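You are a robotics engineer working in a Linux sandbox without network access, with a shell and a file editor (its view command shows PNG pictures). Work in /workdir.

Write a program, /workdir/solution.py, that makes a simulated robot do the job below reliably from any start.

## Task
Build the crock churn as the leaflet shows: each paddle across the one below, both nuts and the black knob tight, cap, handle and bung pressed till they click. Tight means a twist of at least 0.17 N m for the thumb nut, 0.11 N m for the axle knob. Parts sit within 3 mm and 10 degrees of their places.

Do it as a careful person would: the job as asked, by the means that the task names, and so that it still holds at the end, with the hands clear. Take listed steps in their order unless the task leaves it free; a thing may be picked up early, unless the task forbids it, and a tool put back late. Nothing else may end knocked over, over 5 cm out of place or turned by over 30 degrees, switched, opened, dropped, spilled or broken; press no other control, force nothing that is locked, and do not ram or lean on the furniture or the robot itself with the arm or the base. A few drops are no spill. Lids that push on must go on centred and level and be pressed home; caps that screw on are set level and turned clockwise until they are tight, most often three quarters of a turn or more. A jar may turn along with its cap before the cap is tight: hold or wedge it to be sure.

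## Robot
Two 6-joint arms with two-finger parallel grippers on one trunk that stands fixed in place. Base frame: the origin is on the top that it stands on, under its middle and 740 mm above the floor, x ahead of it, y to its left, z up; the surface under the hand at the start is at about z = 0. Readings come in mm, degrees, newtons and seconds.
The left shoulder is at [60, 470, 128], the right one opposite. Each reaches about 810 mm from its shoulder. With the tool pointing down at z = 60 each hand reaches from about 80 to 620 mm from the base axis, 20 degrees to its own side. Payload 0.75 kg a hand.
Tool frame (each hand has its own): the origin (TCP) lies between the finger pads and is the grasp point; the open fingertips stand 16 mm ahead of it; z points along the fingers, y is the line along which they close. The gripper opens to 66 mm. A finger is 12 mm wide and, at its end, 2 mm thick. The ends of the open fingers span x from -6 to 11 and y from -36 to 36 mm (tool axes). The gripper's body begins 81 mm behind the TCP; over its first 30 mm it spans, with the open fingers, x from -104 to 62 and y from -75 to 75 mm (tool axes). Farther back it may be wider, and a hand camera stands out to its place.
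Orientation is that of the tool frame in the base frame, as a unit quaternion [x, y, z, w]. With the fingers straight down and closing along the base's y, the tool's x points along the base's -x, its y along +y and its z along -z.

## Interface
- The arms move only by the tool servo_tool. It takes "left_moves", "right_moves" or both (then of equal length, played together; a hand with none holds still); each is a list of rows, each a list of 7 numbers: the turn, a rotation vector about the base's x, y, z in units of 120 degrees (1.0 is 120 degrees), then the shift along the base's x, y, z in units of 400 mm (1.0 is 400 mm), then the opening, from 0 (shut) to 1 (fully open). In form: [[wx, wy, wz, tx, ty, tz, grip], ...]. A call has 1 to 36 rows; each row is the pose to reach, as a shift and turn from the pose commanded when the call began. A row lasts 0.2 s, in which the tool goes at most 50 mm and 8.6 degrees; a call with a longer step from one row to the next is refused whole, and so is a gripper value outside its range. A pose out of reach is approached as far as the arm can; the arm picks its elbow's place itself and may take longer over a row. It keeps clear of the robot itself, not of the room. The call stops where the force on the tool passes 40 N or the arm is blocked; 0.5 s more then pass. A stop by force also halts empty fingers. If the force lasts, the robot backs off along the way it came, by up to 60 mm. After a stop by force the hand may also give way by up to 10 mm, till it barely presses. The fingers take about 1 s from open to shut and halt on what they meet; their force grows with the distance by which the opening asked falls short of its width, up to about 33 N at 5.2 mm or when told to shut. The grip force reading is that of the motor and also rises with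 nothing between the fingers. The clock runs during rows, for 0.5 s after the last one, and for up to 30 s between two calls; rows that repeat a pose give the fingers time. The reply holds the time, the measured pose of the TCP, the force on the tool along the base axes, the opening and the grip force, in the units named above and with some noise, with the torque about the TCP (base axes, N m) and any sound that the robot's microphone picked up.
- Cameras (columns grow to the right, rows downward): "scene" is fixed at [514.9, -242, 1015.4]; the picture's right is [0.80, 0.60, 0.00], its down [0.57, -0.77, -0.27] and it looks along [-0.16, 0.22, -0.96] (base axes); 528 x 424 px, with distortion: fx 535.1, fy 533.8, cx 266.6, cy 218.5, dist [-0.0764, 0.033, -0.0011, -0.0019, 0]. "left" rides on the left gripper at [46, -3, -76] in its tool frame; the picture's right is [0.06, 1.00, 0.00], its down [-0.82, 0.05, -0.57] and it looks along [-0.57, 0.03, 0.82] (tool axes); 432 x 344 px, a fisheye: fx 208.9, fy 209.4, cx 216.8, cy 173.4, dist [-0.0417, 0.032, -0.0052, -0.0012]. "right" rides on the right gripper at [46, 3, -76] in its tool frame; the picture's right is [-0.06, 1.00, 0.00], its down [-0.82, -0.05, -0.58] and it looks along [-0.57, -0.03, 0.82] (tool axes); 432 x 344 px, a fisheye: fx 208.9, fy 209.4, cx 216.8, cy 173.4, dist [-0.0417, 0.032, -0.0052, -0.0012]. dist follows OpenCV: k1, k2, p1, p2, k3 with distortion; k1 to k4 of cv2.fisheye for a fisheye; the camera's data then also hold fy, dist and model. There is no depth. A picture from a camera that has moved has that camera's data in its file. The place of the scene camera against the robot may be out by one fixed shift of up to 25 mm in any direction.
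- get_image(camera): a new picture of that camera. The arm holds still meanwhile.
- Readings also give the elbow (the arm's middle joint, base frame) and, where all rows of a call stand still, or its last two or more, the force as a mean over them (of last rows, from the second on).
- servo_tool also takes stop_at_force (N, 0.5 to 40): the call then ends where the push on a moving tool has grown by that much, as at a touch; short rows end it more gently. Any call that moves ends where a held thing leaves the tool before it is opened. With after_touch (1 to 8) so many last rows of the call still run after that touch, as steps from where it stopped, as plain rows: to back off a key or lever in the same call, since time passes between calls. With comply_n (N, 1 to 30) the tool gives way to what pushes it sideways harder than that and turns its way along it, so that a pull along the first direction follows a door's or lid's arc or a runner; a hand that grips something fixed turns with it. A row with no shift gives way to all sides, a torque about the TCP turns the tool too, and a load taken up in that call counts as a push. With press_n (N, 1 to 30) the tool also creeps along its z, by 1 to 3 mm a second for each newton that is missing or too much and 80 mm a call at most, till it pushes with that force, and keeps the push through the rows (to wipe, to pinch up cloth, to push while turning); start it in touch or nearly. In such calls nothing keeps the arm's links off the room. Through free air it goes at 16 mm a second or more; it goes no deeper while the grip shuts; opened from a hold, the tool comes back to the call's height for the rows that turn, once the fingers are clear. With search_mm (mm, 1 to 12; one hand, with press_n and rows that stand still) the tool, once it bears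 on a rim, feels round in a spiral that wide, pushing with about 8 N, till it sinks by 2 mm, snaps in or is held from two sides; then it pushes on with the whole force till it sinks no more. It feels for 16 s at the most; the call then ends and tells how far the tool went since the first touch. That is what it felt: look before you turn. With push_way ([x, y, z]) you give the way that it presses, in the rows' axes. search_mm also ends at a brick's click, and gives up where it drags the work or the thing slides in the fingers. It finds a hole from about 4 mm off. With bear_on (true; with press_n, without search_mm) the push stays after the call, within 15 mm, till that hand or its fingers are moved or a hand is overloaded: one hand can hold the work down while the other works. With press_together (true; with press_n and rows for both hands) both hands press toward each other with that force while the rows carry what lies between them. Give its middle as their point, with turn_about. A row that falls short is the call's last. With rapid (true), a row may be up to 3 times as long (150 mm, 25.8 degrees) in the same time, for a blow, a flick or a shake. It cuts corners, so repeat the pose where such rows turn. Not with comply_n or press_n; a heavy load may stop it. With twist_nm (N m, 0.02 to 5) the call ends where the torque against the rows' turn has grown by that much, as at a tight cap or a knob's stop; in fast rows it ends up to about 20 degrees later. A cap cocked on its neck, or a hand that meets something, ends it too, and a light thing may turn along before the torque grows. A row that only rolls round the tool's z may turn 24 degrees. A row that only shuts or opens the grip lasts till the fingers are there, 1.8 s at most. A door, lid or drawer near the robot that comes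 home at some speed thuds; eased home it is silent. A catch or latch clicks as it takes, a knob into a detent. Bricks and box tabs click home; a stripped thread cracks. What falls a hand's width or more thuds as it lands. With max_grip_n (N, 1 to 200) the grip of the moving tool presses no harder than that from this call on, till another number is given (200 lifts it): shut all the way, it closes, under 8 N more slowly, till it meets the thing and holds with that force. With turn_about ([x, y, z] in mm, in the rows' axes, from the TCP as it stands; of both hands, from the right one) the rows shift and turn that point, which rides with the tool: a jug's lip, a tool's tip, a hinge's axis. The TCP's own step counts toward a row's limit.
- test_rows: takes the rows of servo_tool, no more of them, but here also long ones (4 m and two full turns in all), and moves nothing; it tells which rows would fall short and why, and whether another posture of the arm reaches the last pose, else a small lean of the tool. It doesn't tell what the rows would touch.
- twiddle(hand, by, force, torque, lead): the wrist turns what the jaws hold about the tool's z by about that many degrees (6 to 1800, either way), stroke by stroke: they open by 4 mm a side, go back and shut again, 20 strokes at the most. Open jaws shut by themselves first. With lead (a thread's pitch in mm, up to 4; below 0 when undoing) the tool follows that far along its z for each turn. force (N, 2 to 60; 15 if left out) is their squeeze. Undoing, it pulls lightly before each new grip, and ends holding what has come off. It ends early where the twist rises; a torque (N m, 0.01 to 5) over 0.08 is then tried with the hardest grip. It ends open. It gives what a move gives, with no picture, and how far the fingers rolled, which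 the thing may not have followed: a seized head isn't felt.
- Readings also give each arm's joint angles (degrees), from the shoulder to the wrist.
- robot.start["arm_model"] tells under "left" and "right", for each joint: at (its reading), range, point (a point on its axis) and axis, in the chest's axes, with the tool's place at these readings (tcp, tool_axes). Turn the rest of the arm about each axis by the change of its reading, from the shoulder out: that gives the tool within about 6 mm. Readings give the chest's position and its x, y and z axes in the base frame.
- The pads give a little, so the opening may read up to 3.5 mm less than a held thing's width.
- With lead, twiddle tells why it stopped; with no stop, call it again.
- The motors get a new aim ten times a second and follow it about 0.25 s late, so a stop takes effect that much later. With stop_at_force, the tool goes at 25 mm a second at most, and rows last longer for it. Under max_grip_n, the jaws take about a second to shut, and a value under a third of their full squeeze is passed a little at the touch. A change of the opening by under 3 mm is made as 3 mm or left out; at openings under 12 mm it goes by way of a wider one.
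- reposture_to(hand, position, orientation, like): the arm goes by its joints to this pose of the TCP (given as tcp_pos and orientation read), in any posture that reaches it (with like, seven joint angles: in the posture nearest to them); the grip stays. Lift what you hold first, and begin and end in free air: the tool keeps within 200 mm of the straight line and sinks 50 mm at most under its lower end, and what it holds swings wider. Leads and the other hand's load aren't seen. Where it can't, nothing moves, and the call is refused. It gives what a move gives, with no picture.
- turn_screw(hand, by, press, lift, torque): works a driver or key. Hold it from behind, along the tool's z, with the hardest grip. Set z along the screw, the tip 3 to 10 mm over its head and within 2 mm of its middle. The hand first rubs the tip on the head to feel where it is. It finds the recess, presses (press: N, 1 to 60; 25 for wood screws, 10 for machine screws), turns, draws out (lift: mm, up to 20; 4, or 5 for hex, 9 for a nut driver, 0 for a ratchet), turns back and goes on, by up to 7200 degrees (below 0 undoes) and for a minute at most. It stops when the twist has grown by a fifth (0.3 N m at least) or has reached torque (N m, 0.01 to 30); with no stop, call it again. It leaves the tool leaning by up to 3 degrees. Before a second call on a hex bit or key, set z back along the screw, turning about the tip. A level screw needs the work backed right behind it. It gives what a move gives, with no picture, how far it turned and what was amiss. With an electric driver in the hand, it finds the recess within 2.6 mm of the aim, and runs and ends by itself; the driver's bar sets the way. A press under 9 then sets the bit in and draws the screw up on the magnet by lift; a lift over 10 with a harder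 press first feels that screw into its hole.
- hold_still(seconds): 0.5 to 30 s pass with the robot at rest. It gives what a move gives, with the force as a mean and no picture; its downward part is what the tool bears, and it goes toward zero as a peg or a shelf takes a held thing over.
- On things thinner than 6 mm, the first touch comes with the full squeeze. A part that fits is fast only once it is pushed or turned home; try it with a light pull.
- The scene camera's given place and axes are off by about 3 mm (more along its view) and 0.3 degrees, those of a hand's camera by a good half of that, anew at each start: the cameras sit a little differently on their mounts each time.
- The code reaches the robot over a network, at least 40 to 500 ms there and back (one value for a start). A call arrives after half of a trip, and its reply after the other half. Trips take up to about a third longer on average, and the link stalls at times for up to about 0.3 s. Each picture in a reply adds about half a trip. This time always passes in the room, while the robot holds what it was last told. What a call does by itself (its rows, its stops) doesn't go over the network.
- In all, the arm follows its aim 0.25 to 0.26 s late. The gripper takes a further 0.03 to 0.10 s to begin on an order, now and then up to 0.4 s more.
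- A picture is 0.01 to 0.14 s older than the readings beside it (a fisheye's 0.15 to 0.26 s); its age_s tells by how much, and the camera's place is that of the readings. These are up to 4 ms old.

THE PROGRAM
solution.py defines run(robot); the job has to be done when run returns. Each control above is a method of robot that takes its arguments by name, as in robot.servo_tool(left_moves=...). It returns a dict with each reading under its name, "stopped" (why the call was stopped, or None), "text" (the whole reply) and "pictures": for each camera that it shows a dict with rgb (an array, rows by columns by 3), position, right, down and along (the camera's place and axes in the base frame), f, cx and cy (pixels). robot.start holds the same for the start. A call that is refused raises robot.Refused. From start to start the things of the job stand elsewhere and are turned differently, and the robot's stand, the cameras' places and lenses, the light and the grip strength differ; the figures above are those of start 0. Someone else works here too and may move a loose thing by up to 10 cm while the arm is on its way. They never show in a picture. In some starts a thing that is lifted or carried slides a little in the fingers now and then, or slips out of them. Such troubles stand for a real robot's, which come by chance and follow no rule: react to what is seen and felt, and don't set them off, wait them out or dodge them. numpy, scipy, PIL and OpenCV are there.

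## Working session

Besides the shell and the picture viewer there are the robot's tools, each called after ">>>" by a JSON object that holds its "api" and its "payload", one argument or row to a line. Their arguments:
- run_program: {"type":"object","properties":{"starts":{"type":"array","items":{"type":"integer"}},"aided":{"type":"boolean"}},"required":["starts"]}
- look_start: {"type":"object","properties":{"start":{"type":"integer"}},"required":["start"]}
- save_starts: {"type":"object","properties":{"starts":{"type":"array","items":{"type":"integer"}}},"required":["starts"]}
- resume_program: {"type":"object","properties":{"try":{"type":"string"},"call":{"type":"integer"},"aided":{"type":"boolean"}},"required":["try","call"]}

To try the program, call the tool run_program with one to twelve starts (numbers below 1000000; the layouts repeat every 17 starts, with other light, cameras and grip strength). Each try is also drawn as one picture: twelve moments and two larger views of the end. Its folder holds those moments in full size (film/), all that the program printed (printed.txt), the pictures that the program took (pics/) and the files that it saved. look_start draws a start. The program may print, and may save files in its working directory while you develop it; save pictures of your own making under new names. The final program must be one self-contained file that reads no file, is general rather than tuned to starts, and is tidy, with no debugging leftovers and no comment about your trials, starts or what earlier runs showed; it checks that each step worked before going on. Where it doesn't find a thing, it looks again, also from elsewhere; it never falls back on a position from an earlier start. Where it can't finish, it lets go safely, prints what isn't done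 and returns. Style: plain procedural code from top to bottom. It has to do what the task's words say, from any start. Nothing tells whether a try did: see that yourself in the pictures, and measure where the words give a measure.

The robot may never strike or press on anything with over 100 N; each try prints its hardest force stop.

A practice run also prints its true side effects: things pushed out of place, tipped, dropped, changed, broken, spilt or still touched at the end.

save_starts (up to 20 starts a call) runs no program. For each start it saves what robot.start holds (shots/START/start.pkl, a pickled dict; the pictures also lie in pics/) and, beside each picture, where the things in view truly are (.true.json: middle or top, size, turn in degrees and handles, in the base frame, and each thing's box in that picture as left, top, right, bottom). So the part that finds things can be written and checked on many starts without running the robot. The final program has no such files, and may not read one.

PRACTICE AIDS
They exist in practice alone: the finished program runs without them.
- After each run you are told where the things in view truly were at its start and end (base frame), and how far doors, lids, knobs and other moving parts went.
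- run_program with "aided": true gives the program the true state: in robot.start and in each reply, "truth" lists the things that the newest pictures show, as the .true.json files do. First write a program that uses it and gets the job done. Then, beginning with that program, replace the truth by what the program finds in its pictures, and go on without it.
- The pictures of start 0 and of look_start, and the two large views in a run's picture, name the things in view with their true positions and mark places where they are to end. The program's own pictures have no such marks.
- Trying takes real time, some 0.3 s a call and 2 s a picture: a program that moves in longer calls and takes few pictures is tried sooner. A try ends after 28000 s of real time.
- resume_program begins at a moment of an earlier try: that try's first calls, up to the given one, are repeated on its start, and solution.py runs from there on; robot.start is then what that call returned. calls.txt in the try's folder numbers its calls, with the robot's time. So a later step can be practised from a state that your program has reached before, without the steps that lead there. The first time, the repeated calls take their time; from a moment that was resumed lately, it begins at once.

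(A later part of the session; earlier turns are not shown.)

>>> {"api": "run_program", "payload": {
  "starts": [200,207,208,212,213,215,216,217,218,219,220,221]
}}

```text
start 200: the program ran to its end; ended at 1188 s after 686 calls; force stops 0; side effects: none; picture: runs/030_start200/film.png
truly, at the start (base frame, mm): churn crock middle [323.0, -58.0, 62.0], turned 136.0 degrees; dasher shaft middle [184.0, 7.0, 64.0], turned 136.0 degrees; churn paddle middle [602.0, -208.0, 17.0], turned 136.0 degrees; churn paddle middle [512.0, -122.0, 17.0], turned 136.0 degrees; churn paddle middle [645.0, -164.0, 17.0], turned 136.0 degrees; churn paddle middle [555.0, -77.0, 17.0], turned 136.0 degrees; gear plate middle [475.0, -246.0, 42.0], turned 136.0 degrees; brass pinion middle [268.0, 93.0, 16.0], turned 136.0 degrees; crank wheel middle [108.0, 108.0, 21.0], turned 136.0 degrees; thumb nut middle [316.0, 144.0, 16.0], turned 136.0 degrees; thumb nut middle [272.0, 187.0, 16.0], turned 136.0 degrees; shaft cap middle [223.0, 136.0, 17.0], turned 136.0 degrees; axle knob middle [226.0, 230.0, 16.0], turned 136.0 degrees; crank handle middle [183.0, 272.0, 35.0], turned 136.0 degrees; cork bung middle [156.0, 201.0, 21.0], turned 136.0 degrees; crock churn leaflet middle [170.0, -230.0, 133.0], turned 133.0 degrees
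truly, at the end (base frame, mm): churn crock middle [332.0, -57.0, 62.0], turned 131.0 degrees; dasher shaft middle [332.0, -57.0, 72.0], turned 132.0 degrees; gear plate middle [332.0, -58.0, 115.0], turned 131.0 degrees; brass pinion middle [268.0, 93.0, 16.0], turned 136.0 degrees; crank wheel middle [108.0, 108.0, 21.0], turned 136.0 degrees; thumb nut middle [341.0, -105.0, 111.0], turned -33.0 degrees; thumb nut middle [366.0, -101.0, 117.0], turned 130.0 degrees; shaft cap middle [223.0, 136.0, 17.0], turned 136.0 degrees; axle knob middle [226.0, 230.0, 16.0], turned 136.0 degrees; crank handle middle [183.0, 272.0, 35.0], turned 136.0 degrees; cork bung middle [156.0, 201.0, 21.0], turned 136.0 degrees; crock churn leaflet middle [170.0, -230.0, 133.0], turned 133.0 degrees

start 207: the program ran to its end; ended at 2094 s after 1071 calls; force stops 0; side effects: none; picture: runs/030_start207/film.png
truly, at the start (base frame, mm): churn crock middle [314.0, -57.0, 62.0], turned 134.0 degrees; dasher shaft middle [177.0, 12.0, 64.0], turned 134.0 degrees; churn paddle middle [589.0, -215.0, 17.0], turned 134.0 degrees; churn paddle middle [501.0, -126.0, 17.0], turned 134.0 degrees; churn paddle middle [633.0, -172.0, 17.0], turned 134.0 degrees; churn paddle middle [545.0, -82.0, 17.0], turned 134.0 degrees; gear plate middle [461.0, -249.0, 42.0], turned 134.0 degrees; brass pinion middle [263.0, 96.0, 16.0], turned 134.0 degrees; crank wheel middle [104.0, 115.0, 21.0], turned 134.0 degrees; thumb nut middle [313.0, 145.0, 16.0], turned 134.0 degrees; thumb nut middle [269.0, 189.0, 16.0], turned 134.0 degrees; shaft cap middle [219.0, 140.0, 17.0], turned 134.0 degrees; axle knob middle [225.0, 234.0, 16.0], turned 134.0 degrees; crank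 handle middle [183.0, 277.0, 35.0], turned 134.0 degrees; cork bung middle [154.0, 206.0, 21.0], turned 134.0 degrees; crock churn leaflet middle [163.0, -219.0, 133.0], turned 135.0 degrees
truly, at the end (base frame, mm): churn crock middle [316.0, -59.0, 62.0], turned 133.0 degrees; gear plate middle [315.0, -59.0, 115.0], turned 133.0 degrees; brass pinion middle [316.0, -60.0, 111.0], turned 136.0 degrees; crank wheel middle [282.0, -90.0, 116.0], turned 133.0 degrees; thumb nut middle [364.0, -110.0, 111.0], turned 61.0 degrees; thumb nut middle [268.0, -8.0, 111.0], turned 132.0 degrees; shaft cap middle [316.0, -59.0, 125.0], turned 122.0 degrees; axle knob middle [282.0, -90.0, 134.0], turned 158.0 degrees; crank handle middle [264.0, -106.0, 138.0], turned 91.0 degrees; cork bung middle [342.0, -34.0, 119.0], turned 149.0 degrees; crock churn leaflet middle [157.0, -226.0, 133.0], turned 135.0 degrees

start 208: the program ran to its end; ended at 1692 s after 1001 calls; force stops 0; side effects: none; picture: runs/030_start208/film.png
truly, at the start (base frame, mm): churn crock middle [322.0, -60.0, 62.0], turned 135.0 degrees; dasher shaft middle [184.0, 7.0, 64.0], turned 135.0 degrees; churn paddle middle [598.0, -216.0, 17.0], turned 135.0 degrees; churn paddle middle [509.0, -127.0, 17.0], turned 135.0 degrees; churn paddle middle [641.0, -172.0, 17.0], turned 135.0 degrees; churn paddle middle [553.0, -83.0, 17.0], turned 135.0 degrees; gear plate middle [470.0, -251.0, 42.0], turned 135.0 degrees; brass pinion middle [269.0, 92.0, 16.0], turned 135.0 degrees; crank wheel middle [110.0, 110.0, 21.0], turned 135.0 degrees; thumb nut middle [318.0, 141.0, 16.0], turned 135.0 degrees; thumb nut middle [274.0, 185.0, 16.0], turned 135.0 degrees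; shaft cap middle [225.0, 136.0, 17.0], turned 135.0 degrees; axle knob middle [230.0, 230.0, 16.0], turned 135.0 degrees; crank handle middle [187.0, 272.0, 35.0], turned 135.0 degrees; cork bung middle [159.0, 202.0, 21.0], turned 135.0 degrees; crock churn leaflet middle [169.0, -238.0, 133.0], turned 131.0 degrees
truly, at the end (base frame, mm): churn crock middle [320.0, -65.0, 62.0], turned 132.0 degrees; gear plate middle [319.0, -65.0, 115.0], turned 132.0 degrees; brass pinion middle [320.0, -66.0, 111.0], turned 131.0 degrees; crank wheel middle [286.0, -95.0, 116.0], turned 131.0 degrees; thumb nut middle [367.0, -117.0, 111.0], turned 104.0 degrees; thumb nut middle [274.0, -13.0, 111.0], turned 132.0 degrees; shaft cap middle [320.0, -66.0, 125.0], turned 128.0 degrees; axle knob middle [285.0, -95.0, 134.0], turned 157.0 degrees; crank handle middle [268.0, -110.0, 138.0], turned 119.0 degrees; cork bung middle [346.0, -40.0, 119.0], turned 158.0 degrees; crock churn leaflet middle [169.0, -238.0, 133.0], turned 131.0 degrees

start 212: the program ran to its end; ended at 2255 s after 1118 calls; force stops 0; side effects: none; picture: runs/030_start212/film.png
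truly, at the start (base frame, mm): churn crock middle [322.0, -60.0, 62.0], turned 135.0 degrees; dasher shaft middle [184.0, 7.0, 64.0], turned 135.0 degrees; churn paddle middle [598.0, -216.0, 17.0], turned 135.0 degrees; churn paddle middle [509.0, -127.0, 17.0], turned 135.0 degrees; churn paddle middle [641.0, -172.0, 17.0], turned 135.0 degrees; churn paddle middle [553.0, -83.0, 17.0], turned 135.0 degrees; gear plate middle [470.0, -251.0, 42.0], turned 135.0 degrees; brass pinion middle [269.0, 92.0, 16.0], turned 135.0 degrees; crank wheel middle [110.0, 110.0, 21.0], turned 135.0 degrees; thumb nut middle [318.0, 141.0, 16.0], turned 135.0 degrees; thumb nut middle [274.0, 185.0, 16.0], turned 135.0 degrees; shaft cap middle [225.0, 136.0, 17.0], turned 135.0 degrees; axle knob middle [230.0, 230.0, 16.0], turned 135.0 degrees; crank handle middle [187.0, 272.0, 35.0], turned 135.0 degrees; cork bung middle [159.0, 202.0, 21.0], turned 135.0 degrees; crock churn leaflet middle [182.0, -238.0, 133.0], turned 135.0 degrees
truly, at the end (base frame, mm): churn crock middle [324.0, -65.0, 62.0], turned 132.0 degrees; gear plate middle [322.0, -65.0, 115.0], turned 132.0 degrees; brass pinion middle [323.0, -65.0, 111.0], turned 132.0 degrees; crank wheel middle [289.0, -96.0, 116.0], turned 132.0 degrees; thumb nut middle [371.0, -117.0, 111.0], turned 14.0 degrees; thumb nut middle [277.0, -13.0, 111.0], turned 135.0 degrees; shaft cap middle [323.0, -65.0, 125.0], turned 103.0 degrees; axle knob middle [289.0, -96.0, 134.0], turned 131.0 degrees; crank handle middle [272.0, -111.0, 138.0], turned 59.0 degrees; cork bung middle [350.0, -40.0, 119.0], turned 91.0 degrees; crock churn leaflet middle [182.0, -238.0, 133.0], turned 135.0 degrees

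start 213: the program ran to its end; ended at 1994 s after 1026 calls; force stops 0; side effects: none; picture: runs/030_start213/film.png
truly, at the start (base frame, mm): churn crock middle [315.0, -64.0, 62.0], turned 135.0 degrees; dasher shaft middle [177.0, 4.0, 64.0], turned 135.0 degrees; churn paddle middle [590.0, -219.0, 17.0], turned 135.0 degrees; churn paddle middle [502.0, -131.0, 17.0], turned 135.0 degrees; churn paddle middle [634.0, -176.0, 17.0], turned 135.0 degrees; churn paddle middle [546.0, -87.0, 17.0], turned 135.0 degrees; gear plate middle [463.0, -255.0, 42.0], turned 135.0 degrees; brass pinion middle [262.0, 88.0, 16.0], turned 135.0 degrees; crank wheel middle [103.0, 106.0, 21.0], turned 135.0 degrees; thumb nut middle [311.0, 138.0, 16.0], turned 135.0 degrees; thumb nut middle [268.0, 182.0, 16.0], turned 135.0 degrees; shaft cap middle [218.0, 132.0, 17.0], turned 135.0 degrees; axle knob middle [223.0, 226.0, 16.0], turned 135.0 degrees; crank handle middle [181.0, 269.0, 35.0], turned 135.0 degrees; cork bung middle [152.0, 198.0, 21.0], turned 135.0 degrees; crock churn leaflet middle [165.0, -216.0, 133.0], turned 135.0 degrees
truly, at the end (base frame, mm): churn crock middle [312.0, -68.0, 62.0], turned 130.0 degrees; gear plate middle [311.0, -68.0, 115.0], turned 130.0 degrees; brass pinion middle [312.0, -69.0, 111.0], turned 132.0 degrees; crank wheel middle [276.0, -98.0, 116.0], turned 129.0 degrees; thumb nut middle [357.0, -122.0, 111.0], turned 55.0 degrees; thumb nut middle [267.0, -15.0, 111.0], turned 131.0 degrees; shaft cap middle [312.0, -68.0, 125.0], turned 87.0 degrees; axle knob middle [276.0, -98.0, 134.0], turned 82.0 degrees; crank handle middle [258.0, -112.0, 138.0], turned 114.0 degrees; cork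 bung middle [339.0, -44.0, 119.0], turned 160.0 degrees; crock churn leaflet middle [165.0, -216.0, 133.0], turned 135.0 degrees

start 215: the program ran to its end; ended at 1838 s after 1069 calls; force stops 0; side effects: none; picture: runs/030_start215/film.png
truly, at the start (base frame, mm): churn crock middle [324.0, -59.0, 62.0], turned 134.0 degrees; dasher shaft middle [187.0, 10.0, 64.0], turned 134.0 degrees; churn paddle middle [597.0, -219.0, 17.0], turned 134.0 degrees; churn paddle middle [510.0, -130.0, 17.0], turned 134.0 degrees; churn paddle middle [642.0, -176.0, 17.0], turned 134.0 degrees; churn paddle middle [555.0, -86.0, 17.0], turned 134.0 degrees; gear plate middle [470.0, -253.0, 42.0], turned 134.0 degrees; brass pinion middle [273.0, 93.0, 16.0], turned 134.0 degrees; crank wheel middle [115.0, 113.0, 21.0], turned 134.0 degrees; thumb nut middle [324.0, 142.0, 16.0], turned 134.0 degrees; thumb nut middle [280.0, 187.0, 16.0], turned 134.0 degrees; shaft cap middle [230.0, 138.0, 17.0], turned 134.0 degrees; axle knob middle [237.0, 232.0, 16.0], turned 134.0 degrees; crank handle middle [195.0, 275.0, 35.0], turned 134.0 degrees; cork bung middle [165.0, 205.0, 21.0], turned 134.0 degrees; crock churn leaflet middle [169.0, -236.0, 133.0], turned 138.0 degrees
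truly, at the end (base frame, mm): churn crock middle [322.0, -61.0, 62.0], turned 135.0 degrees; gear plate middle [323.0, -62.0, 115.0], turned 135.0 degrees; brass pinion middle [322.0, -62.0, 111.0], turned 137.0 degrees; crank wheel middle [291.0, -94.0, 116.0], turned 134.0 degrees; thumb nut middle [372.0, -111.0, 111.0], turned 64.0 degrees; thumb nut middle [273.0, -12.0, 111.0], turned 102.0 degrees; shaft cap middle [322.0, -62.0, 125.0], turned 91.0 degrees; axle knob middle [291.0, -95.0, 134.0], turned 113.0 degrees; crank handle middle [274.0, -111.0, 138.0], turned 93.0 degrees; cork bung middle [348.0, -36.0, 120.0], turned 110.0 degrees; crock churn leaflet middle [169.0, -236.0, 133.0], turned 138.0 degrees

start 216: the program ran to its end; ended at 1671 s after 1069 calls; force stops 0; side effects: none; picture: runs/030_start216/film.png
truly, at the start (base frame, mm): churn crock middle [322.0, -60.0, 62.0], turned 135.0 degrees; dasher shaft middle [184.0, 7.0, 64.0], turned 135.0 degrees; churn paddle middle [598.0, -216.0, 17.0], turned 135.0 degrees; churn paddle middle [509.0, -127.0, 17.0], turned 135.0 degrees; churn paddle middle [641.0, -172.0, 17.0], turned 135.0 degrees; churn paddle middle [553.0, -83.0, 17.0], turned 135.0 degrees; gear plate middle [470.0, -251.0, 42.0], turned 135.0 degrees; brass pinion middle [269.0, 92.0, 16.0], turned 135.0 degrees; crank wheel middle [110.0, 110.0, 21.0], turned 135.0 degrees; thumb nut middle [318.0, 141.0, 16.0], turned 135.0 degrees; thumb nut middle [274.0, 185.0, 16.0], turned 135.0 degrees; shaft cap middle [225.0, 136.0, 17.0], turned 135.0 degrees; axle knob middle [230.0, 230.0, 16.0], turned 135.0 degrees; crank handle middle [187.0, 272.0, 35.0], turned 135.0 degrees;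 cork bung middle [159.0, 202.0, 21.0], turned 135.0 degrees; crock churn leaflet middle [163.0, -219.0, 133.0], turned 135.0 degrees
truly, at the end (base frame, mm): churn crock middle [322.0, -60.0, 62.0], turned 132.0 degrees; gear plate middle [321.0, -60.0, 115.0], turned 132.0 degrees; brass pinion middle [322.0, -60.0, 111.0], turned 136.0 degrees; crank wheel middle [288.0, -90.0, 116.0], turned 131.0 degrees; thumb nut middle [369.0, -113.0, 111.0], turned 42.0 degrees; thumb nut middle [276.0, -8.0, 111.0], turned 131.0 degrees; shaft cap middle [322.0, -61.0, 125.0], turned 109.0 degrees; axle knob middle [287.0, -91.0, 134.0], turned 121.0 degrees; crank handle middle [270.0, -106.0, 138.0], turned 85.0 degrees; cork bung middle [349.0, -36.0, 119.0], turned 89.0 degrees; crock churn leaflet middle [163.0, -219.0, 133.0], turned 135.0 degrees

start 217: the program ran to its end; ended at 680 s after 306 calls; force stops 0; side effects: none; picture: runs/030_start217/film.png
truly, at the start (base frame, mm): churn crock middle [323.0, -58.0, 62.0], turned 136.0 degrees; dasher shaft middle [184.0, 7.0, 64.0], turned 136.0 degrees; churn paddle middle [602.0, -208.0, 17.0], turned 136.0 degrees; churn paddle middle [512.0, -122.0, 17.0], turned 136.0 degrees; churn paddle middle [645.0, -164.0, 17.0], turned 136.0 degrees; churn paddle middle [555.0, -77.0, 17.0], turned 136.0 degrees; gear plate middle [475.0, -246.0, 42.0], turned 136.0 degrees; brass pinion middle [268.0, 93.0, 16.0], turned 136.0 degrees; crank wheel middle [108.0, 108.0, 21.0], turned 136.0 degrees; thumb nut middle [316.0, 144.0, 16.0], turned 136.0 degrees; thumb nut middle [272.0, 187.0, 16.0], turned 136.0 degrees; shaft cap middle [223.0, 136.0, 17.0], turned 136.0 degrees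; axle knob middle [226.0, 230.0, 16.0], turned 136.0 degrees; crank handle middle [183.0, 272.0, 35.0], turned 136.0 degrees; cork bung middle [156.0, 201.0, 21.0], turned 136.0 degrees; crock churn leaflet middle [170.0, -230.0, 133.0], turned 133.0 degrees
truly, at the end (base frame, mm): churn crock middle [323.0, -58.0, 62.0], turned 136.0 degrees; dasher shaft middle [323.0, -58.0, 72.0], turned 136.0 degrees; churn paddle middle [323.0, -58.0, 70.0], turned -44.0 degrees; churn paddle middle [323.0, -57.0, 44.0], turned 136.0 degrees; churn paddle middle [324.0, -58.0, 83.0], turned -134.0 degrees; churn paddle middle [324.0, -58.0, 57.0], turned -134.0 degrees; gear plate middle [240.0, -123.0, 60.0], turned 131.0 degrees; brass pinion middle [268.0, 93.0, 16.0], turned 136.0 degrees; crank wheel middle [108.0, 108.0, 21.0], turned 136.0 degrees; thumb nut middle [316.0, 144.0, 16.0], turned 136.0 degrees; thumb nut middle [272.0, 187.0, 16.0], turned 136.0 degrees; shaft cap middle [223.0, 136.0, 17.0], turned 136.0 degrees; axle knob middle [226.0, 230.0, 16.0], turned 136.0 degrees; crank handle middle [183.0, 272.0, 35.0], turned 136.0 degrees; cork bung middle [156.0, 201.0, 21.0], turned 136.0 degrees; crock churn leaflet middle [170.0, -230.0, 133.0], turned 133.0 degrees

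start 218: the program ran to its end; ended at 1505 s after 985 calls; force stops 0; side effects: none; picture: runs/030_start218/film.png
truly, at the start (base frame, mm): churn crock middle [322.0, -60.0, 62.0], turned 135.0 degrees; dasher shaft middle [184.0, 7.0, 64.0], turned 135.0 degrees; churn paddle middle [598.0, -216.0, 17.0], turned 135.0 degrees; churn paddle middle [509.0, -127.0, 17.0], turned 135.0 degrees; churn paddle middle [641.0, -172.0, 17.0], turned 135.0 degrees; churn paddle middle [553.0, -83.0, 17.0], turned 135.0 degrees; gear plate middle [470.0, -251.0, 42.0], turned 135.0 degrees; brass pinion middle [269.0, 92.0, 16.0], turned 135.0 degrees; crank wheel middle [110.0, 110.0, 21.0], turned 135.0 degrees; thumb nut middle [318.0, 141.0, 16.0], turned 135.0 degrees; thumb nut middle [274.0, 185.0, 16.0], turned 135.0 degrees; shaft cap middle [225.0, 136.0, 17.0], turned 135.0 degrees; axle knob middle [230.0, 230.0, 16.0], turned 135.0 degrees; crank handle middle [187.0, 272.0, 35.0], turned 135.0 degrees; cork bung middle [159.0, 202.0, 21.0], turned 135.0 degrees; crock churn leaflet middle [163.0, -219.0, 133.0], turned 135.0 degrees
truly, at the end (base frame, mm): churn crock middle [322.0, -64.0, 62.0], turned 128.0 degrees; gear plate middle [321.0, -64.0, 115.0], turned 128.0 degrees; brass pinion middle [321.0, -64.0, 111.0], turned 128.0 degrees; crank wheel middle [285.0, -91.0, 116.0], turned 126.0 degrees; thumb nut middle [365.0, -119.0, 111.0], turned 32.0 degrees; thumb nut middle [279.0, -9.0, 111.0], turned 99.0 degrees; shaft cap middle [322.0, -64.0, 125.0], turned 96.0 degrees; axle knob middle [285.0, -92.0, 134.0], turned 107.0 degrees; crank handle middle [266.0, -105.0, 138.0], turned 81.0 degrees; cork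 bung middle [350.0, -41.0, 118.0], turned 112.0 degrees; crock churn leaflet middle [163.0, -219.0, 133.0], turned 135.0 degrees

start 219: the program ran to its end; ended at 1695 s after 973 calls; force stops 0; side effects: none; picture: runs/030_start219/film.png
truly, at the start (base frame, mm): churn crock middle [322.0, -60.0, 62.0], turned 135.0 degrees; dasher shaft middle [184.0, 7.0, 64.0], turned 135.0 degrees; churn paddle middle [598.0, -216.0, 17.0], turned 135.0 degrees; churn paddle middle [509.0, -127.0, 17.0], turned 135.0 degrees; churn paddle middle [641.0, -172.0, 17.0], turned 135.0 degrees; churn paddle middle [553.0, -83.0, 17.0], turned 135.0 degrees; gear plate middle [470.0, -251.0, 42.0], turned 135.0 degrees; brass pinion middle [269.0, 92.0, 16.0], turned 135.0 degrees; crank wheel middle [110.0, 110.0, 21.0], turned 135.0 degrees; thumb nut middle [318.0, 141.0, 16.0], turned 135.0 degrees; thumb nut middle [274.0, 185.0, 16.0], turned 135.0 degrees; shaft cap middle [225.0, 136.0, 17.0], turned 135.0 degrees; axle knob middle [230.0, 230.0, 16.0], turned 135.0 degrees; crank handle middle [187.0, 272.0, 35.0], turned 135.0 degrees; cork bung middle [159.0, 202.0, 21.0], turned 135.0 degrees; crock churn leaflet middle [163.0, -219.0, 133.0], turned 135.0 degrees
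truly, at the end (base frame, mm): churn crock middle [322.0, -67.0, 62.0], turned 131.0 degrees; gear plate middle [321.0, -66.0, 115.0], turned 131.0 degrees; brass pinion middle [322.0, -66.0, 111.0], turned 133.0 degrees; crank wheel middle [287.0, -96.0, 116.0], turned 130.0 degrees; thumb nut middle [369.0, -119.0, 111.0], turned 54.0 degrees; thumb nut middle [276.0, -14.0, 111.0], turned 131.0 degrees; shaft cap middle [322.0, -66.0, 125.0], turned 101.0 degrees; axle knob middle [287.0, -97.0, 134.0], turned 97.0 degrees; crank handle middle [269.0, -111.0, 138.0], turned 86.0 degrees; cork bung middle [349.0, -42.0, 119.0], turned 115.0 degrees; crock churn leaflet middle [163.0, -219.0, 133.0], turned 135.0 degrees

start 220: the program ran to its end; ended at 1679 s after 994 calls; force stops 0; side effects: none; picture: runs/030_start220/film.png
truly, at the start (base frame, mm): churn crock middle [322.0, -60.0, 62.0], turned 135.0 degrees; dasher shaft middle [184.0, 7.0, 64.0], turned 135.0 degrees; churn paddle middle [598.0, -216.0, 17.0], turned 135.0 degrees; churn paddle middle [509.0, -127.0, 17.0], turned 135.0 degrees; churn paddle middle [641.0, -172.0, 17.0], turned 135.0 degrees; churn paddle middle [553.0, -83.0, 17.0], turned 135.0 degrees; gear plate middle [470.0, -251.0, 42.0], turned 135.0 degrees; brass pinion middle [269.0, 92.0, 16.0], turned 135.0 degrees; crank wheel middle [110.0, 110.0, 21.0], turned 135.0 degrees; thumb nut middle [318.0, 141.0, 16.0], turned 135.0 degrees; thumb nut middle [274.0, 185.0, 16.0], turned 135.0 degrees; shaft cap middle [225.0, 136.0, 17.0], turned 135.0 degrees; axle knob middle [230.0, 230.0, 16.0], turned 135.0 degrees; crank handle middle [187.0, 272.0, 35.0], turned 135.0 degrees; cork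 bung middle [159.0, 202.0, 21.0], turned 135.0 degrees; crock churn leaflet middle [169.0, -236.0, 133.0], turned 135.0 degrees
truly, at the end (base frame, mm): churn crock middle [319.0, -71.0, 62.0], turned 116.0 degrees; gear plate middle [318.0, -71.0, 115.0], turned 116.0 degrees; brass pinion middle [318.0, -71.0, 111.0], turned -65.0 degrees; crank wheel middle [277.0, -90.0, 116.0], turned 114.0 degrees; thumb nut middle [350.0, -134.0, 111.0], turned 36.0 degrees; thumb nut middle [287.0, -9.0, 111.0], turned 129.0 degrees; shaft cap middle [319.0, -71.0, 125.0], turned 101.0 degrees; axle knob middle [277.0, -90.0, 134.0], turned 81.0 degrees; crank handle middle [256.0, -99.0, 138.0], turned 70.0 degrees; cork bung middle [352.0, -55.0, 119.0], turned 87.0 degrees; crock churn leaflet middle [169.0, -236.0, 133.0], turned 135.0 degrees

start 221: the program ran to its end; ended at 1736 s after 896 calls; force stops 0; side effects: none; picture: runs/030_start221/film.png
truly, at the start (base frame, mm): churn crock middle [290.0, 31.0, 62.0], turned 46.0 degrees; dasher shaft middle [355.0, 170.0, 64.0], turned 46.0 degrees; churn paddle middle [139.0, -247.0, 17.0], turned 46.0 degrees; churn paddle middle [226.0, -158.0, 17.0], turned 46.0 degrees; churn paddle middle [183.0, -290.0, 17.0], turned 46.0 degrees; churn paddle middle [270.0, -201.0, 17.0], turned 46.0 degrees; gear plate middle [101.0, -121.0, 42.0], turned 46.0 degrees; brass pinion middle [441.0, 86.0, 16.0], turned 46.0 degrees; crank wheel middle [456.0, 246.0, 21.0], turned 46.0 degrees; thumb nut middle [491.0, 38.0, 16.0], turned 46.0 degrees; thumb nut middle [535.0, 82.0, 16.0], turned 46.0 degrees; shaft cap middle [484.0, 131.0, 17.0], turned 46.0 degrees; axle knob middle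 [578.0, 127.0, 16.0], turned 46.0 degrees; crank handle middle [620.0, 171.0, 35.0], turned 46.0 degrees; cork bung middle [549.0, 198.0, 21.0], turned 46.0 degrees; crock churn leaflet middle [169.0, 226.0, 133.0], turned 45.0 degrees
truly, at the end (base frame, mm): churn crock middle [276.0, 26.0, 62.0], turned 33.0 degrees; gear plate middle [275.0, 26.0, 115.0], turned 34.0 degrees; brass pinion middle [276.0, 25.0, 111.0], turned 38.0 degrees; crank wheel middle [250.0, 63.0, 116.0], turned 35.0 degrees; thumb nut middle [217.0, -11.0, 111.0], turned -11.0 degrees; thumb nut middle [335.0, 64.0, 111.0], turned 4.0 degrees; shaft cap middle [276.0, 25.0, 125.0], turned 11.0 degrees; axle knob middle [250.0, 64.0, 134.0], turned -1.0 degrees; crank handle middle [237.0, 83.0, 138.0], turned 19.0 degrees; cork bung middle [296.0, -5.0, 119.0], turned 19.0 degrees; crock churn leaflet middle [169.0, 226.0, 133.0], turned 45.0 degrees
```

```bash
cd /workdir && ./sum 030 2>&1 | head -80; grep TROUBLE runs/030_*/trace.txt | cut -c1-220
```

```text
030_start200 t=1187: [6 @473] nut slipped out of fingers @ 475.1 #255 put_in/fetch/take_up/go/follow; [6 @582] nut is not on its thread @ 582.0 #319 put_in/screw_home/straddle []; [6 @627] nut is not on its thread @ 627.3 #346 put_in/screw_home/straddle []; [6 @771] nut does not go on @ 771.7 #430 put_in/engage []; [6 @861] nut does not go on @ 861.0 #485 put_in/engage []; [6 @944] nut is not on its thread @ 944.0 #541 put_in/screw_home/straddle []; [6 @1092] nut is not on its thread @ 1092.8 #628 put_in/screw_home/straddle []; [6 @1175] nut is not on its thread @ 1175.9 #680 put_in/screw_home/straddle []
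030_start207 t=2093: [5 @556] plate does not go on @ 556.7 #251 put_in/engage []; [5 @663] plate does not go on @ 663.9 #301 put_in/engage []; [5 @769] plate does not go on @ 769.9 #350 put_in/engage []
030_start208 t=1691: 
030_start212 t=2253: [2 @327] paddle cannot be made out in fingers @ 327.8 #132 put_in/engage/sight/; [6 @671] nut slipped out of fingers @ 674.3 #287 put_in/fetch/take_up/go/follow; [10 @1526] fingers missed wheel @ 1526.8 #749 put_in/fetch/take_up []
030_start213 t=1993: [8 @1102] pinion is not where it was @ 1102.6 #573 put_in/fetch/take_up/find_aga
030_start215 t=1837: [13 @1689] bung is not where it was @ 1689.8 #990 put_in/fetch/take_up/find_again
030_start216 t=1670: [4 @432] paddle does not go on @ 432.3 #228 put_in/engage []
030_start217 t=679: [1 @161] paddle is not where it was @ 161.5 #65 put_in/fetch/take_up/find_again; [5 @596] churn is not where it was @ 596.9 #263 put_in/check/cover/inspect/see_; [5 @603] churn is not where it was @ 603.5 #267 recover/look_at_seat/inspect/se; [5 @610] churn is not where it was @ 610.1 #271 recover/look_at_seat/inspect/se; [5 @632] churn cannot be made out from left hand @ 632.3 #282 recover/calibrate; [5 @649] churn is not where it was @ 649.1 #289 recover/look_at_seat/inspect/se; [5 @655] churn is not where it was @ 655.9 #293 recover/look_at_seat/inspect/se; [5 @662] churn is not where it was @ 662.6 #297 recover/look_at_seat/inspect/se; [5 @669] churn is not where it was @ 669.4 #301 recover/look_at_seat/inspect/se
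030_start218 t=1504: 
030_start219 t=1695: 
030_start220 t=1679: 
030_start221 t=1734: 
runs/030_start200/trace.txt:TROUBLE the nut slipped out of the fingers @ 475.1 #255 put_in/fetch/take_up/go/follow/send/send ['stopped in row 7 (right hand): the held thing left the tool; the commanded pose is now the me
runs/030_start200/trace.txt:TROUBLE the nut is not on its thread @ 582.0 #319 put_in/screw_home/straddle []
runs/030_start200/trace.txt:TROUBLE the nut is not on its thread @ 627.3 #346 put_in/screw_home/straddle []
runs/030_start200/trace.txt:TROUBLE the nut does not go on @ 771.7 #430 put_in/engage []
runs/030_start200/trace.txt:TROUBLE the nut does not go on @ 861.0 #485 put_in/engage []
runs/030_start200/trace.txt:TROUBLE the nut is not on its thread @ 944.0 #541 put_in/screw_home/straddle []
runs/030_start200/trace.txt:TROUBLE the nut is not on its thread @ 1092.8 #628 put_in/screw_home/straddle []
runs/030_start200/trace.txt:TROUBLE the nut is not on its thread @ 1175.9 #680 put_in/screw_home/straddle []
runs/030_start207/trace.txt:TROUBLE the plate does not go on @ 556.7 #251 put_in/engage []
runs/030_start207/trace.txt:TROUBLE the plate does not go on @ 663.9 #301 put_in/engage []
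runs/030_start207/trace.txt:TROUBLE the plate does not go on @ 769.9 #350 put_in/engage []
runs/030_start212/trace.txt:TROUBLE the paddle cannot be made out in the fingers @ 327.8 #132 put_in/engage/sight/mind_held []
runs/030_start212/trace.txt:TROUBLE the nut slipped out of the fingers @ 674.3 #287 put_in/fetch/take_up/go/follow/send/send ['stopped in row 8 (right hand): the held thing left the tool; the commanded pose is now the me
runs/030_start212/trace.txt:TROUBLE the fingers missed the wheel @ 1526.8 #749 put_in/fetch/take_up []
runs/030_start213/trace.txt:TROUBLE the pinion is not where it was @ 1102.6 #573 put_in/fetch/take_up/find_again []
runs/030_start215/trace.txt:TROUBLE the bung is not where it was @ 1689.8 #990 put_in/fetch/take_up/find_again []
runs/030_start216/trace.txt:TROUBLE the paddle does not go on @ 432.3 #228 put_in/engage []
runs/030_start217/trace.txt:TROUBLE the paddle is not where it was @ 161.5 #65 put_in/fetch/take_up/find_again []
runs/030_start217/trace.txt:TROUBLE the churn is not where it was @ 596.9 #263 put_in/check/cover/inspect/see_churn []
runs/030_start217/trace.txt:TROUBLE the churn is not where it was @ 603.5 #267 recover/look_at_seat/inspect/see_churn []
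runs/030_start217/trace.txt:TROUBLE the churn is not where it was @ 610.1 #271 recover/look_at_seat/inspect/see_churn []
runs/030_start217/trace.txt:TROUBLE the churn cannot be made out from the left hand @ 632.3 #282 recover/calibrate []
runs/030_start217/trace.txt:TROUBLE the churn is not where it was @ 649.1 #289 recover/look_at_seat/inspect/see_churn []
runs/030_start217/trace.txt:TROUBLE the churn is not where it was @ 655.9 #293 recover/look_at_seat/inspect/see_churn []
runs/030_start217/trace.txt:TROUBLE the churn is not where it was @ 662.6 #297 recover/look_at_seat/inspect/see_churn []
runs/030_start217/trace.txt:TROUBLE the churn is not where it was @ 669.4 #301 recover/look_at_seat/inspect/see_churn []
```

```bash
cd /workdir && wc -l src/*.py && cat src/10_motion.py
```

```text
  204 src/10_motion.py
  236 src/20_vision.py
   53 src/30_shapes.py
  185 src/40_world.py
  239 src/50_plan.py
  212 src/60_grasp.py
  197 src/65_survey.py
  330 src/70_build.py
  117 src/80_run.py
 1773 total
from itertools import product

import numpy as np
from numpy.linalg import inv
import cv2
from scipy.spatial.transform import Rotation
from scipy.optimize import least_squares

HANDS = ('left', 'right')
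UP = np.array([0., 0., 1.])
LINK_TO_TOOL = np.array([[0., 0, 1], [0, 1, 0], [-1, 0, 0]])
STICTION = np.radians([.33, .7, .45, .25, .2, .35])      # first guess of each joint's dead band
STIFFNESS = 160                                         # of shoulder and elbow, in N m a radian
S = {}                                                  # all that is known about this job


class Trouble(Exception):
    pass


def turn(w):
    return Rotation.from_rotvec(w).as_matrix()


def rotvec(R):
    return Rotation.from_matrix(R).as_rotvec()


def about(axis, a):
    c, s = np.cos(a), np.sin(a)
    i, j = (axis + 1) % 3, (axis + 2) % 3
    R = np.eye(3)
    R[i, i], R[i, j], R[j, i], R[j, j] = c, -s, s, c
    return R


def wrap(a, period=2 * np.pi):
    return (a + period / 2) % period - period / 2


def norm(v):
    return float(np.linalg.norm(v))


def first(pair):
    return pair[0]


def new_arm(start, hand):
    model = start['arm_model'][hand]
    pts = np.array(model['point']) + start['chest position']
    tcp = np.array(model['tcp']) + start['chest position']
    S[hand] = dict(shoulder=pts[1], links=(norm(pts[3] - pts[1]), norm(pts[5] - pts[3]), norm(tcp - pts[5])),
                   grip=1., held=None, rest=None, lost=True, lag=np.column_stack([np.zeros(6), STICTION]),
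                   lag_cov=np.array([np.diag([.015, d * .3]) ** 2 for d in STICTION]))
    S[hand]['q'] = S[hand]['aim'] = joints(hand, *read_pose(start, hand))


def read_pose(reply, hand):
    return np.array(reply[hand + '_tcp_pos'], float), Rotation.from_quat(reply[hand + '_orientation']).as_matrix()


def chain(hand, q):
    """Elbow, wrist, TCP and tool axes for the angles: azimuth, lift, bend, twist, pitch, roll."""
    upper, fore, tool = S[hand]['links']
    R = about(2, q[0]) @ about(1, -q[1])
    elbow = S[hand]['shoulder'] + upper * R[:, 0]
    R = R @ about(1, q[2])
    wrist = elbow + fore * R[:, 0]
    R = R @ about(0, q[3]) @ about(1, q[4]) @ about(0, q[5])
    return elbow, wrist, wrist + tool * R[:, 0], R @ LINK_TO_TOOL


def joints(hand, p, R):
    """Inverse of chain; a place out of reach gives a straight arm."""
    upper, fore, tool = S[hand]['links']
    w = p - tool * R[:, 2] - S[hand]['shoulder']
    d = min(norm(w), upper + fore - 1e-3)
    azimuth = np.arctan2(w[1], w[0])
    lift = np.arctan2(w[2], np.hypot(w[0], w[1])) + np.arccos((upper ** 2 + d ** 2 - fore ** 2) / (2 * upper * d))
    bend = np.arccos((d ** 2 - upper ** 2 - fore ** 2) / (2 * upper * fore))
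    W = (about(2, azimuth) @ about(1, bend - lift)).T @ R @ LINK_TO_TOOL.T
    return np.array([azimuth, lift, bend, np.arctan2(W[1, 0], -W[2, 0]), np.arccos(np.clip(W[0, 0], -1, 1)),
                     np.arctan2(W[0, 1], W[0, 2])])


def note(reply):
    S['reply'] = reply
    S['clicked'] = S.get('clicked') or any(word in str(reply.get('heard')) for word in ('click', 'snap'))
    for hand in HANDS:
        S[hand].update(q=joints(hand, *read_pose(reply, hand)), gap=reply[hand + '_finger_gap'])
    return reply


def fell_short(reply):
    return bool(reply['stopped']) or any('out of reach' in key for key in reply)


def grips_it(hand):
    width = S[hand]['held']['shape']['width']
    return S[hand]['gap'] > max(width - 6, width / 3)


def send(hand, aims, grips=None, **options):
    """Play joint aims as rows, in as many calls as they need."""
    arm = S[hand]
    grips = [arm['grip']] * len(aims) if grips is None else grips
    rows, (p0, R0) = [], chain(hand, arm['aim'])[2:]
    for i, (aim, grip) in enumerate(zip(aims, grips)):
        p, R = chain(hand, aim)[2:]
        rows.append([*(rotvec(R @ R0.T) / np.radians(120)).tolist(), *((p - p0) / 400).tolist(), float(grip)])
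        if i == len(aims) - 1 or len(rows) == 36 or np.abs(rows[-1][:6]).max() > .8:
            reply = note(S['robot'].servo_tool(**{hand + '_moves': rows}, **options))
            arm['aim'], arm['grip'], rows, p0, R0 = aim, grip, [], p, R
            if fell_short(reply):
                lose_aim(hand)
                break
    if arm['held'] and not grips_it(hand):
        raise Trouble('the %s slipped out of the fingers' % arm['held']['name'])
    return reply


def lose_aim(hand):
    """After a call that moved the aim by itself, it is known only roughly until the next reposture."""
    S[hand].update(aim=S[hand]['q'].copy(), lost=True, rest=None)


def reposture(hand, q):
    """Go by the joints to q, in free air. From then on the commanded pose is known exactly."""
    arm = S[hand]
    aim = q + arm['lag'][:, 0]
    p, R = chain(hand, aim)[2:]
    reply = note(S['robot'].reposture_to(hand=hand, position=p.tolist(), orientation=Rotation.from_matrix(R).as_quat().tolist()))
    arm['aim'], arm['lost'], arm['rest'] = aim, False, None
    if fell_short(reply):
        lose_aim(hand)
    return reply


def learn_lag(hand, lag, way, travel):
    """A moving joint trails its aim by an offset plus a dead band; keep both up to date."""
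    arm = S[hand]
    if np.abs(lag - arm['lag'][:, 0] - way * arm['lag'][:, 1]).max() > np.radians(2.2):
        return
    for j in range(6):
        cov = arm['lag_cov'][j]
        cov += np.diag([2e-4 + (.003, .04, .04, .003, .005, .003)[j] * travel, 1e-4 + .002 * travel]) ** 2
        if way[j]:
            H = np.array([1., way[j]])
            gain = cov @ H / (H @ cov @ H + 1.6e-3 ** 2)
            arm['lag'][j] += gain * (lag[j] - H @ arm['lag'][j])
            cov -= np.outer(gain, H @ cov)
    arm['lag'][:, 0] = np.clip(arm['lag'][:, 0], -.045, .045)
    arm['lag'][:, 1] = np.clip(arm['lag'][:, 1], .3 * STICTION, 2 * STICTION)


def follow(hand, path, learn=True, grip=None, shift=0., **options):
    """Take the joints along a path, leading each by its dead band in the way it is to go, then ease the lead."""
    arm = S[hand]
    start = arm['q']
    lead, at, way, aims, arm['rest'] = arm['aim'] - start + shift, start.copy(), np.zeros(6), [], None
    for q in path:
        moves = np.abs(q - at) > np.radians([.03, .03, .05, .1, .1, .15])
        way[moves] = np.sign(q - at)[moves]
        at[moves] = q[moves]
        lead[moves] = (arm['lag'][:, 0] + way * arm['lag'][:, 1])[moves]
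        aims.append(at + lead)
    aims = spaced(hand, aims)
    aims += aims[-1:] * 2 + [aims[-1] - .7 * way * arm['lag'][:, 1]]
    reply = send(hand, aims, None if grip is None else [grip] * len(aims), **options)
    if learn and not arm['lost']:
        learn_lag(hand, aims[-2] - arm['q'], way * (np.abs(arm['q'] - start) > np.array([.012, .012, .012, .004, .004, .004])), np.abs(path[-1] - start)[1:3].max())
    return reply


def spaced(hand, aims):
    """Put in more rows where a step would be too long."""
    out, last = [], S[hand]['aim']
    for aim in aims:
        (p0, R0), (p1, R1) = chain(hand, last)[2:], chain(hand, aim)[2:]
        n = int(max(norm(p1 - p0) / 46, np.degrees(norm(rotvec(R1 @ R0.T))) / 8.2)) + 1
        out += [last + (aim - last) * (i + 1) / n for i in range(n)]
        last = aim
    return out


def eased(n):
    parts = np.ones(n) if n < 3 else np.r_[.5, np.ones(n - 1), .5]
    return np.cumsum(parts) / parts.sum()


def line(hand, q0, q1, step):
    """Joint path that takes the TCP straight from q0 to q1, easing in and out."""
    (p0, R0), (p1, R1) = chain(hand, q0)[2:], chain(hand, q1)[2:]
    swing = max(abs(q1[5] - q0[5] - q1[0] + q0[0]), norm(rotvec(R1 @ R0.T)))
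    n = int(max(norm(p1 - p0) / step, np.degrees(swing) / 7.5)) + 1
    return [joints(hand, p0 + f * (p1 - p0), chain(hand, q0 + f * (q1 - q0))[3]) for f in eased(n)]


def arc(hand, q0, q1, step):
    """Joint path on which all joints turn evenly."""
    ends = [chain(hand, q0 + f * (q1 - q0))[2:] for f in np.linspace(0, 1, 7)]
    n = max(max(norm(b[0] - a[0]) / step, np.degrees(norm(rotvec(b[1] @ a[1].T))) / 7.5) for a, b in zip(ends, ends[1:]))
    return [q0 + f * (q1 - q0) for f in eased(int(6 * n) + 1)]
```

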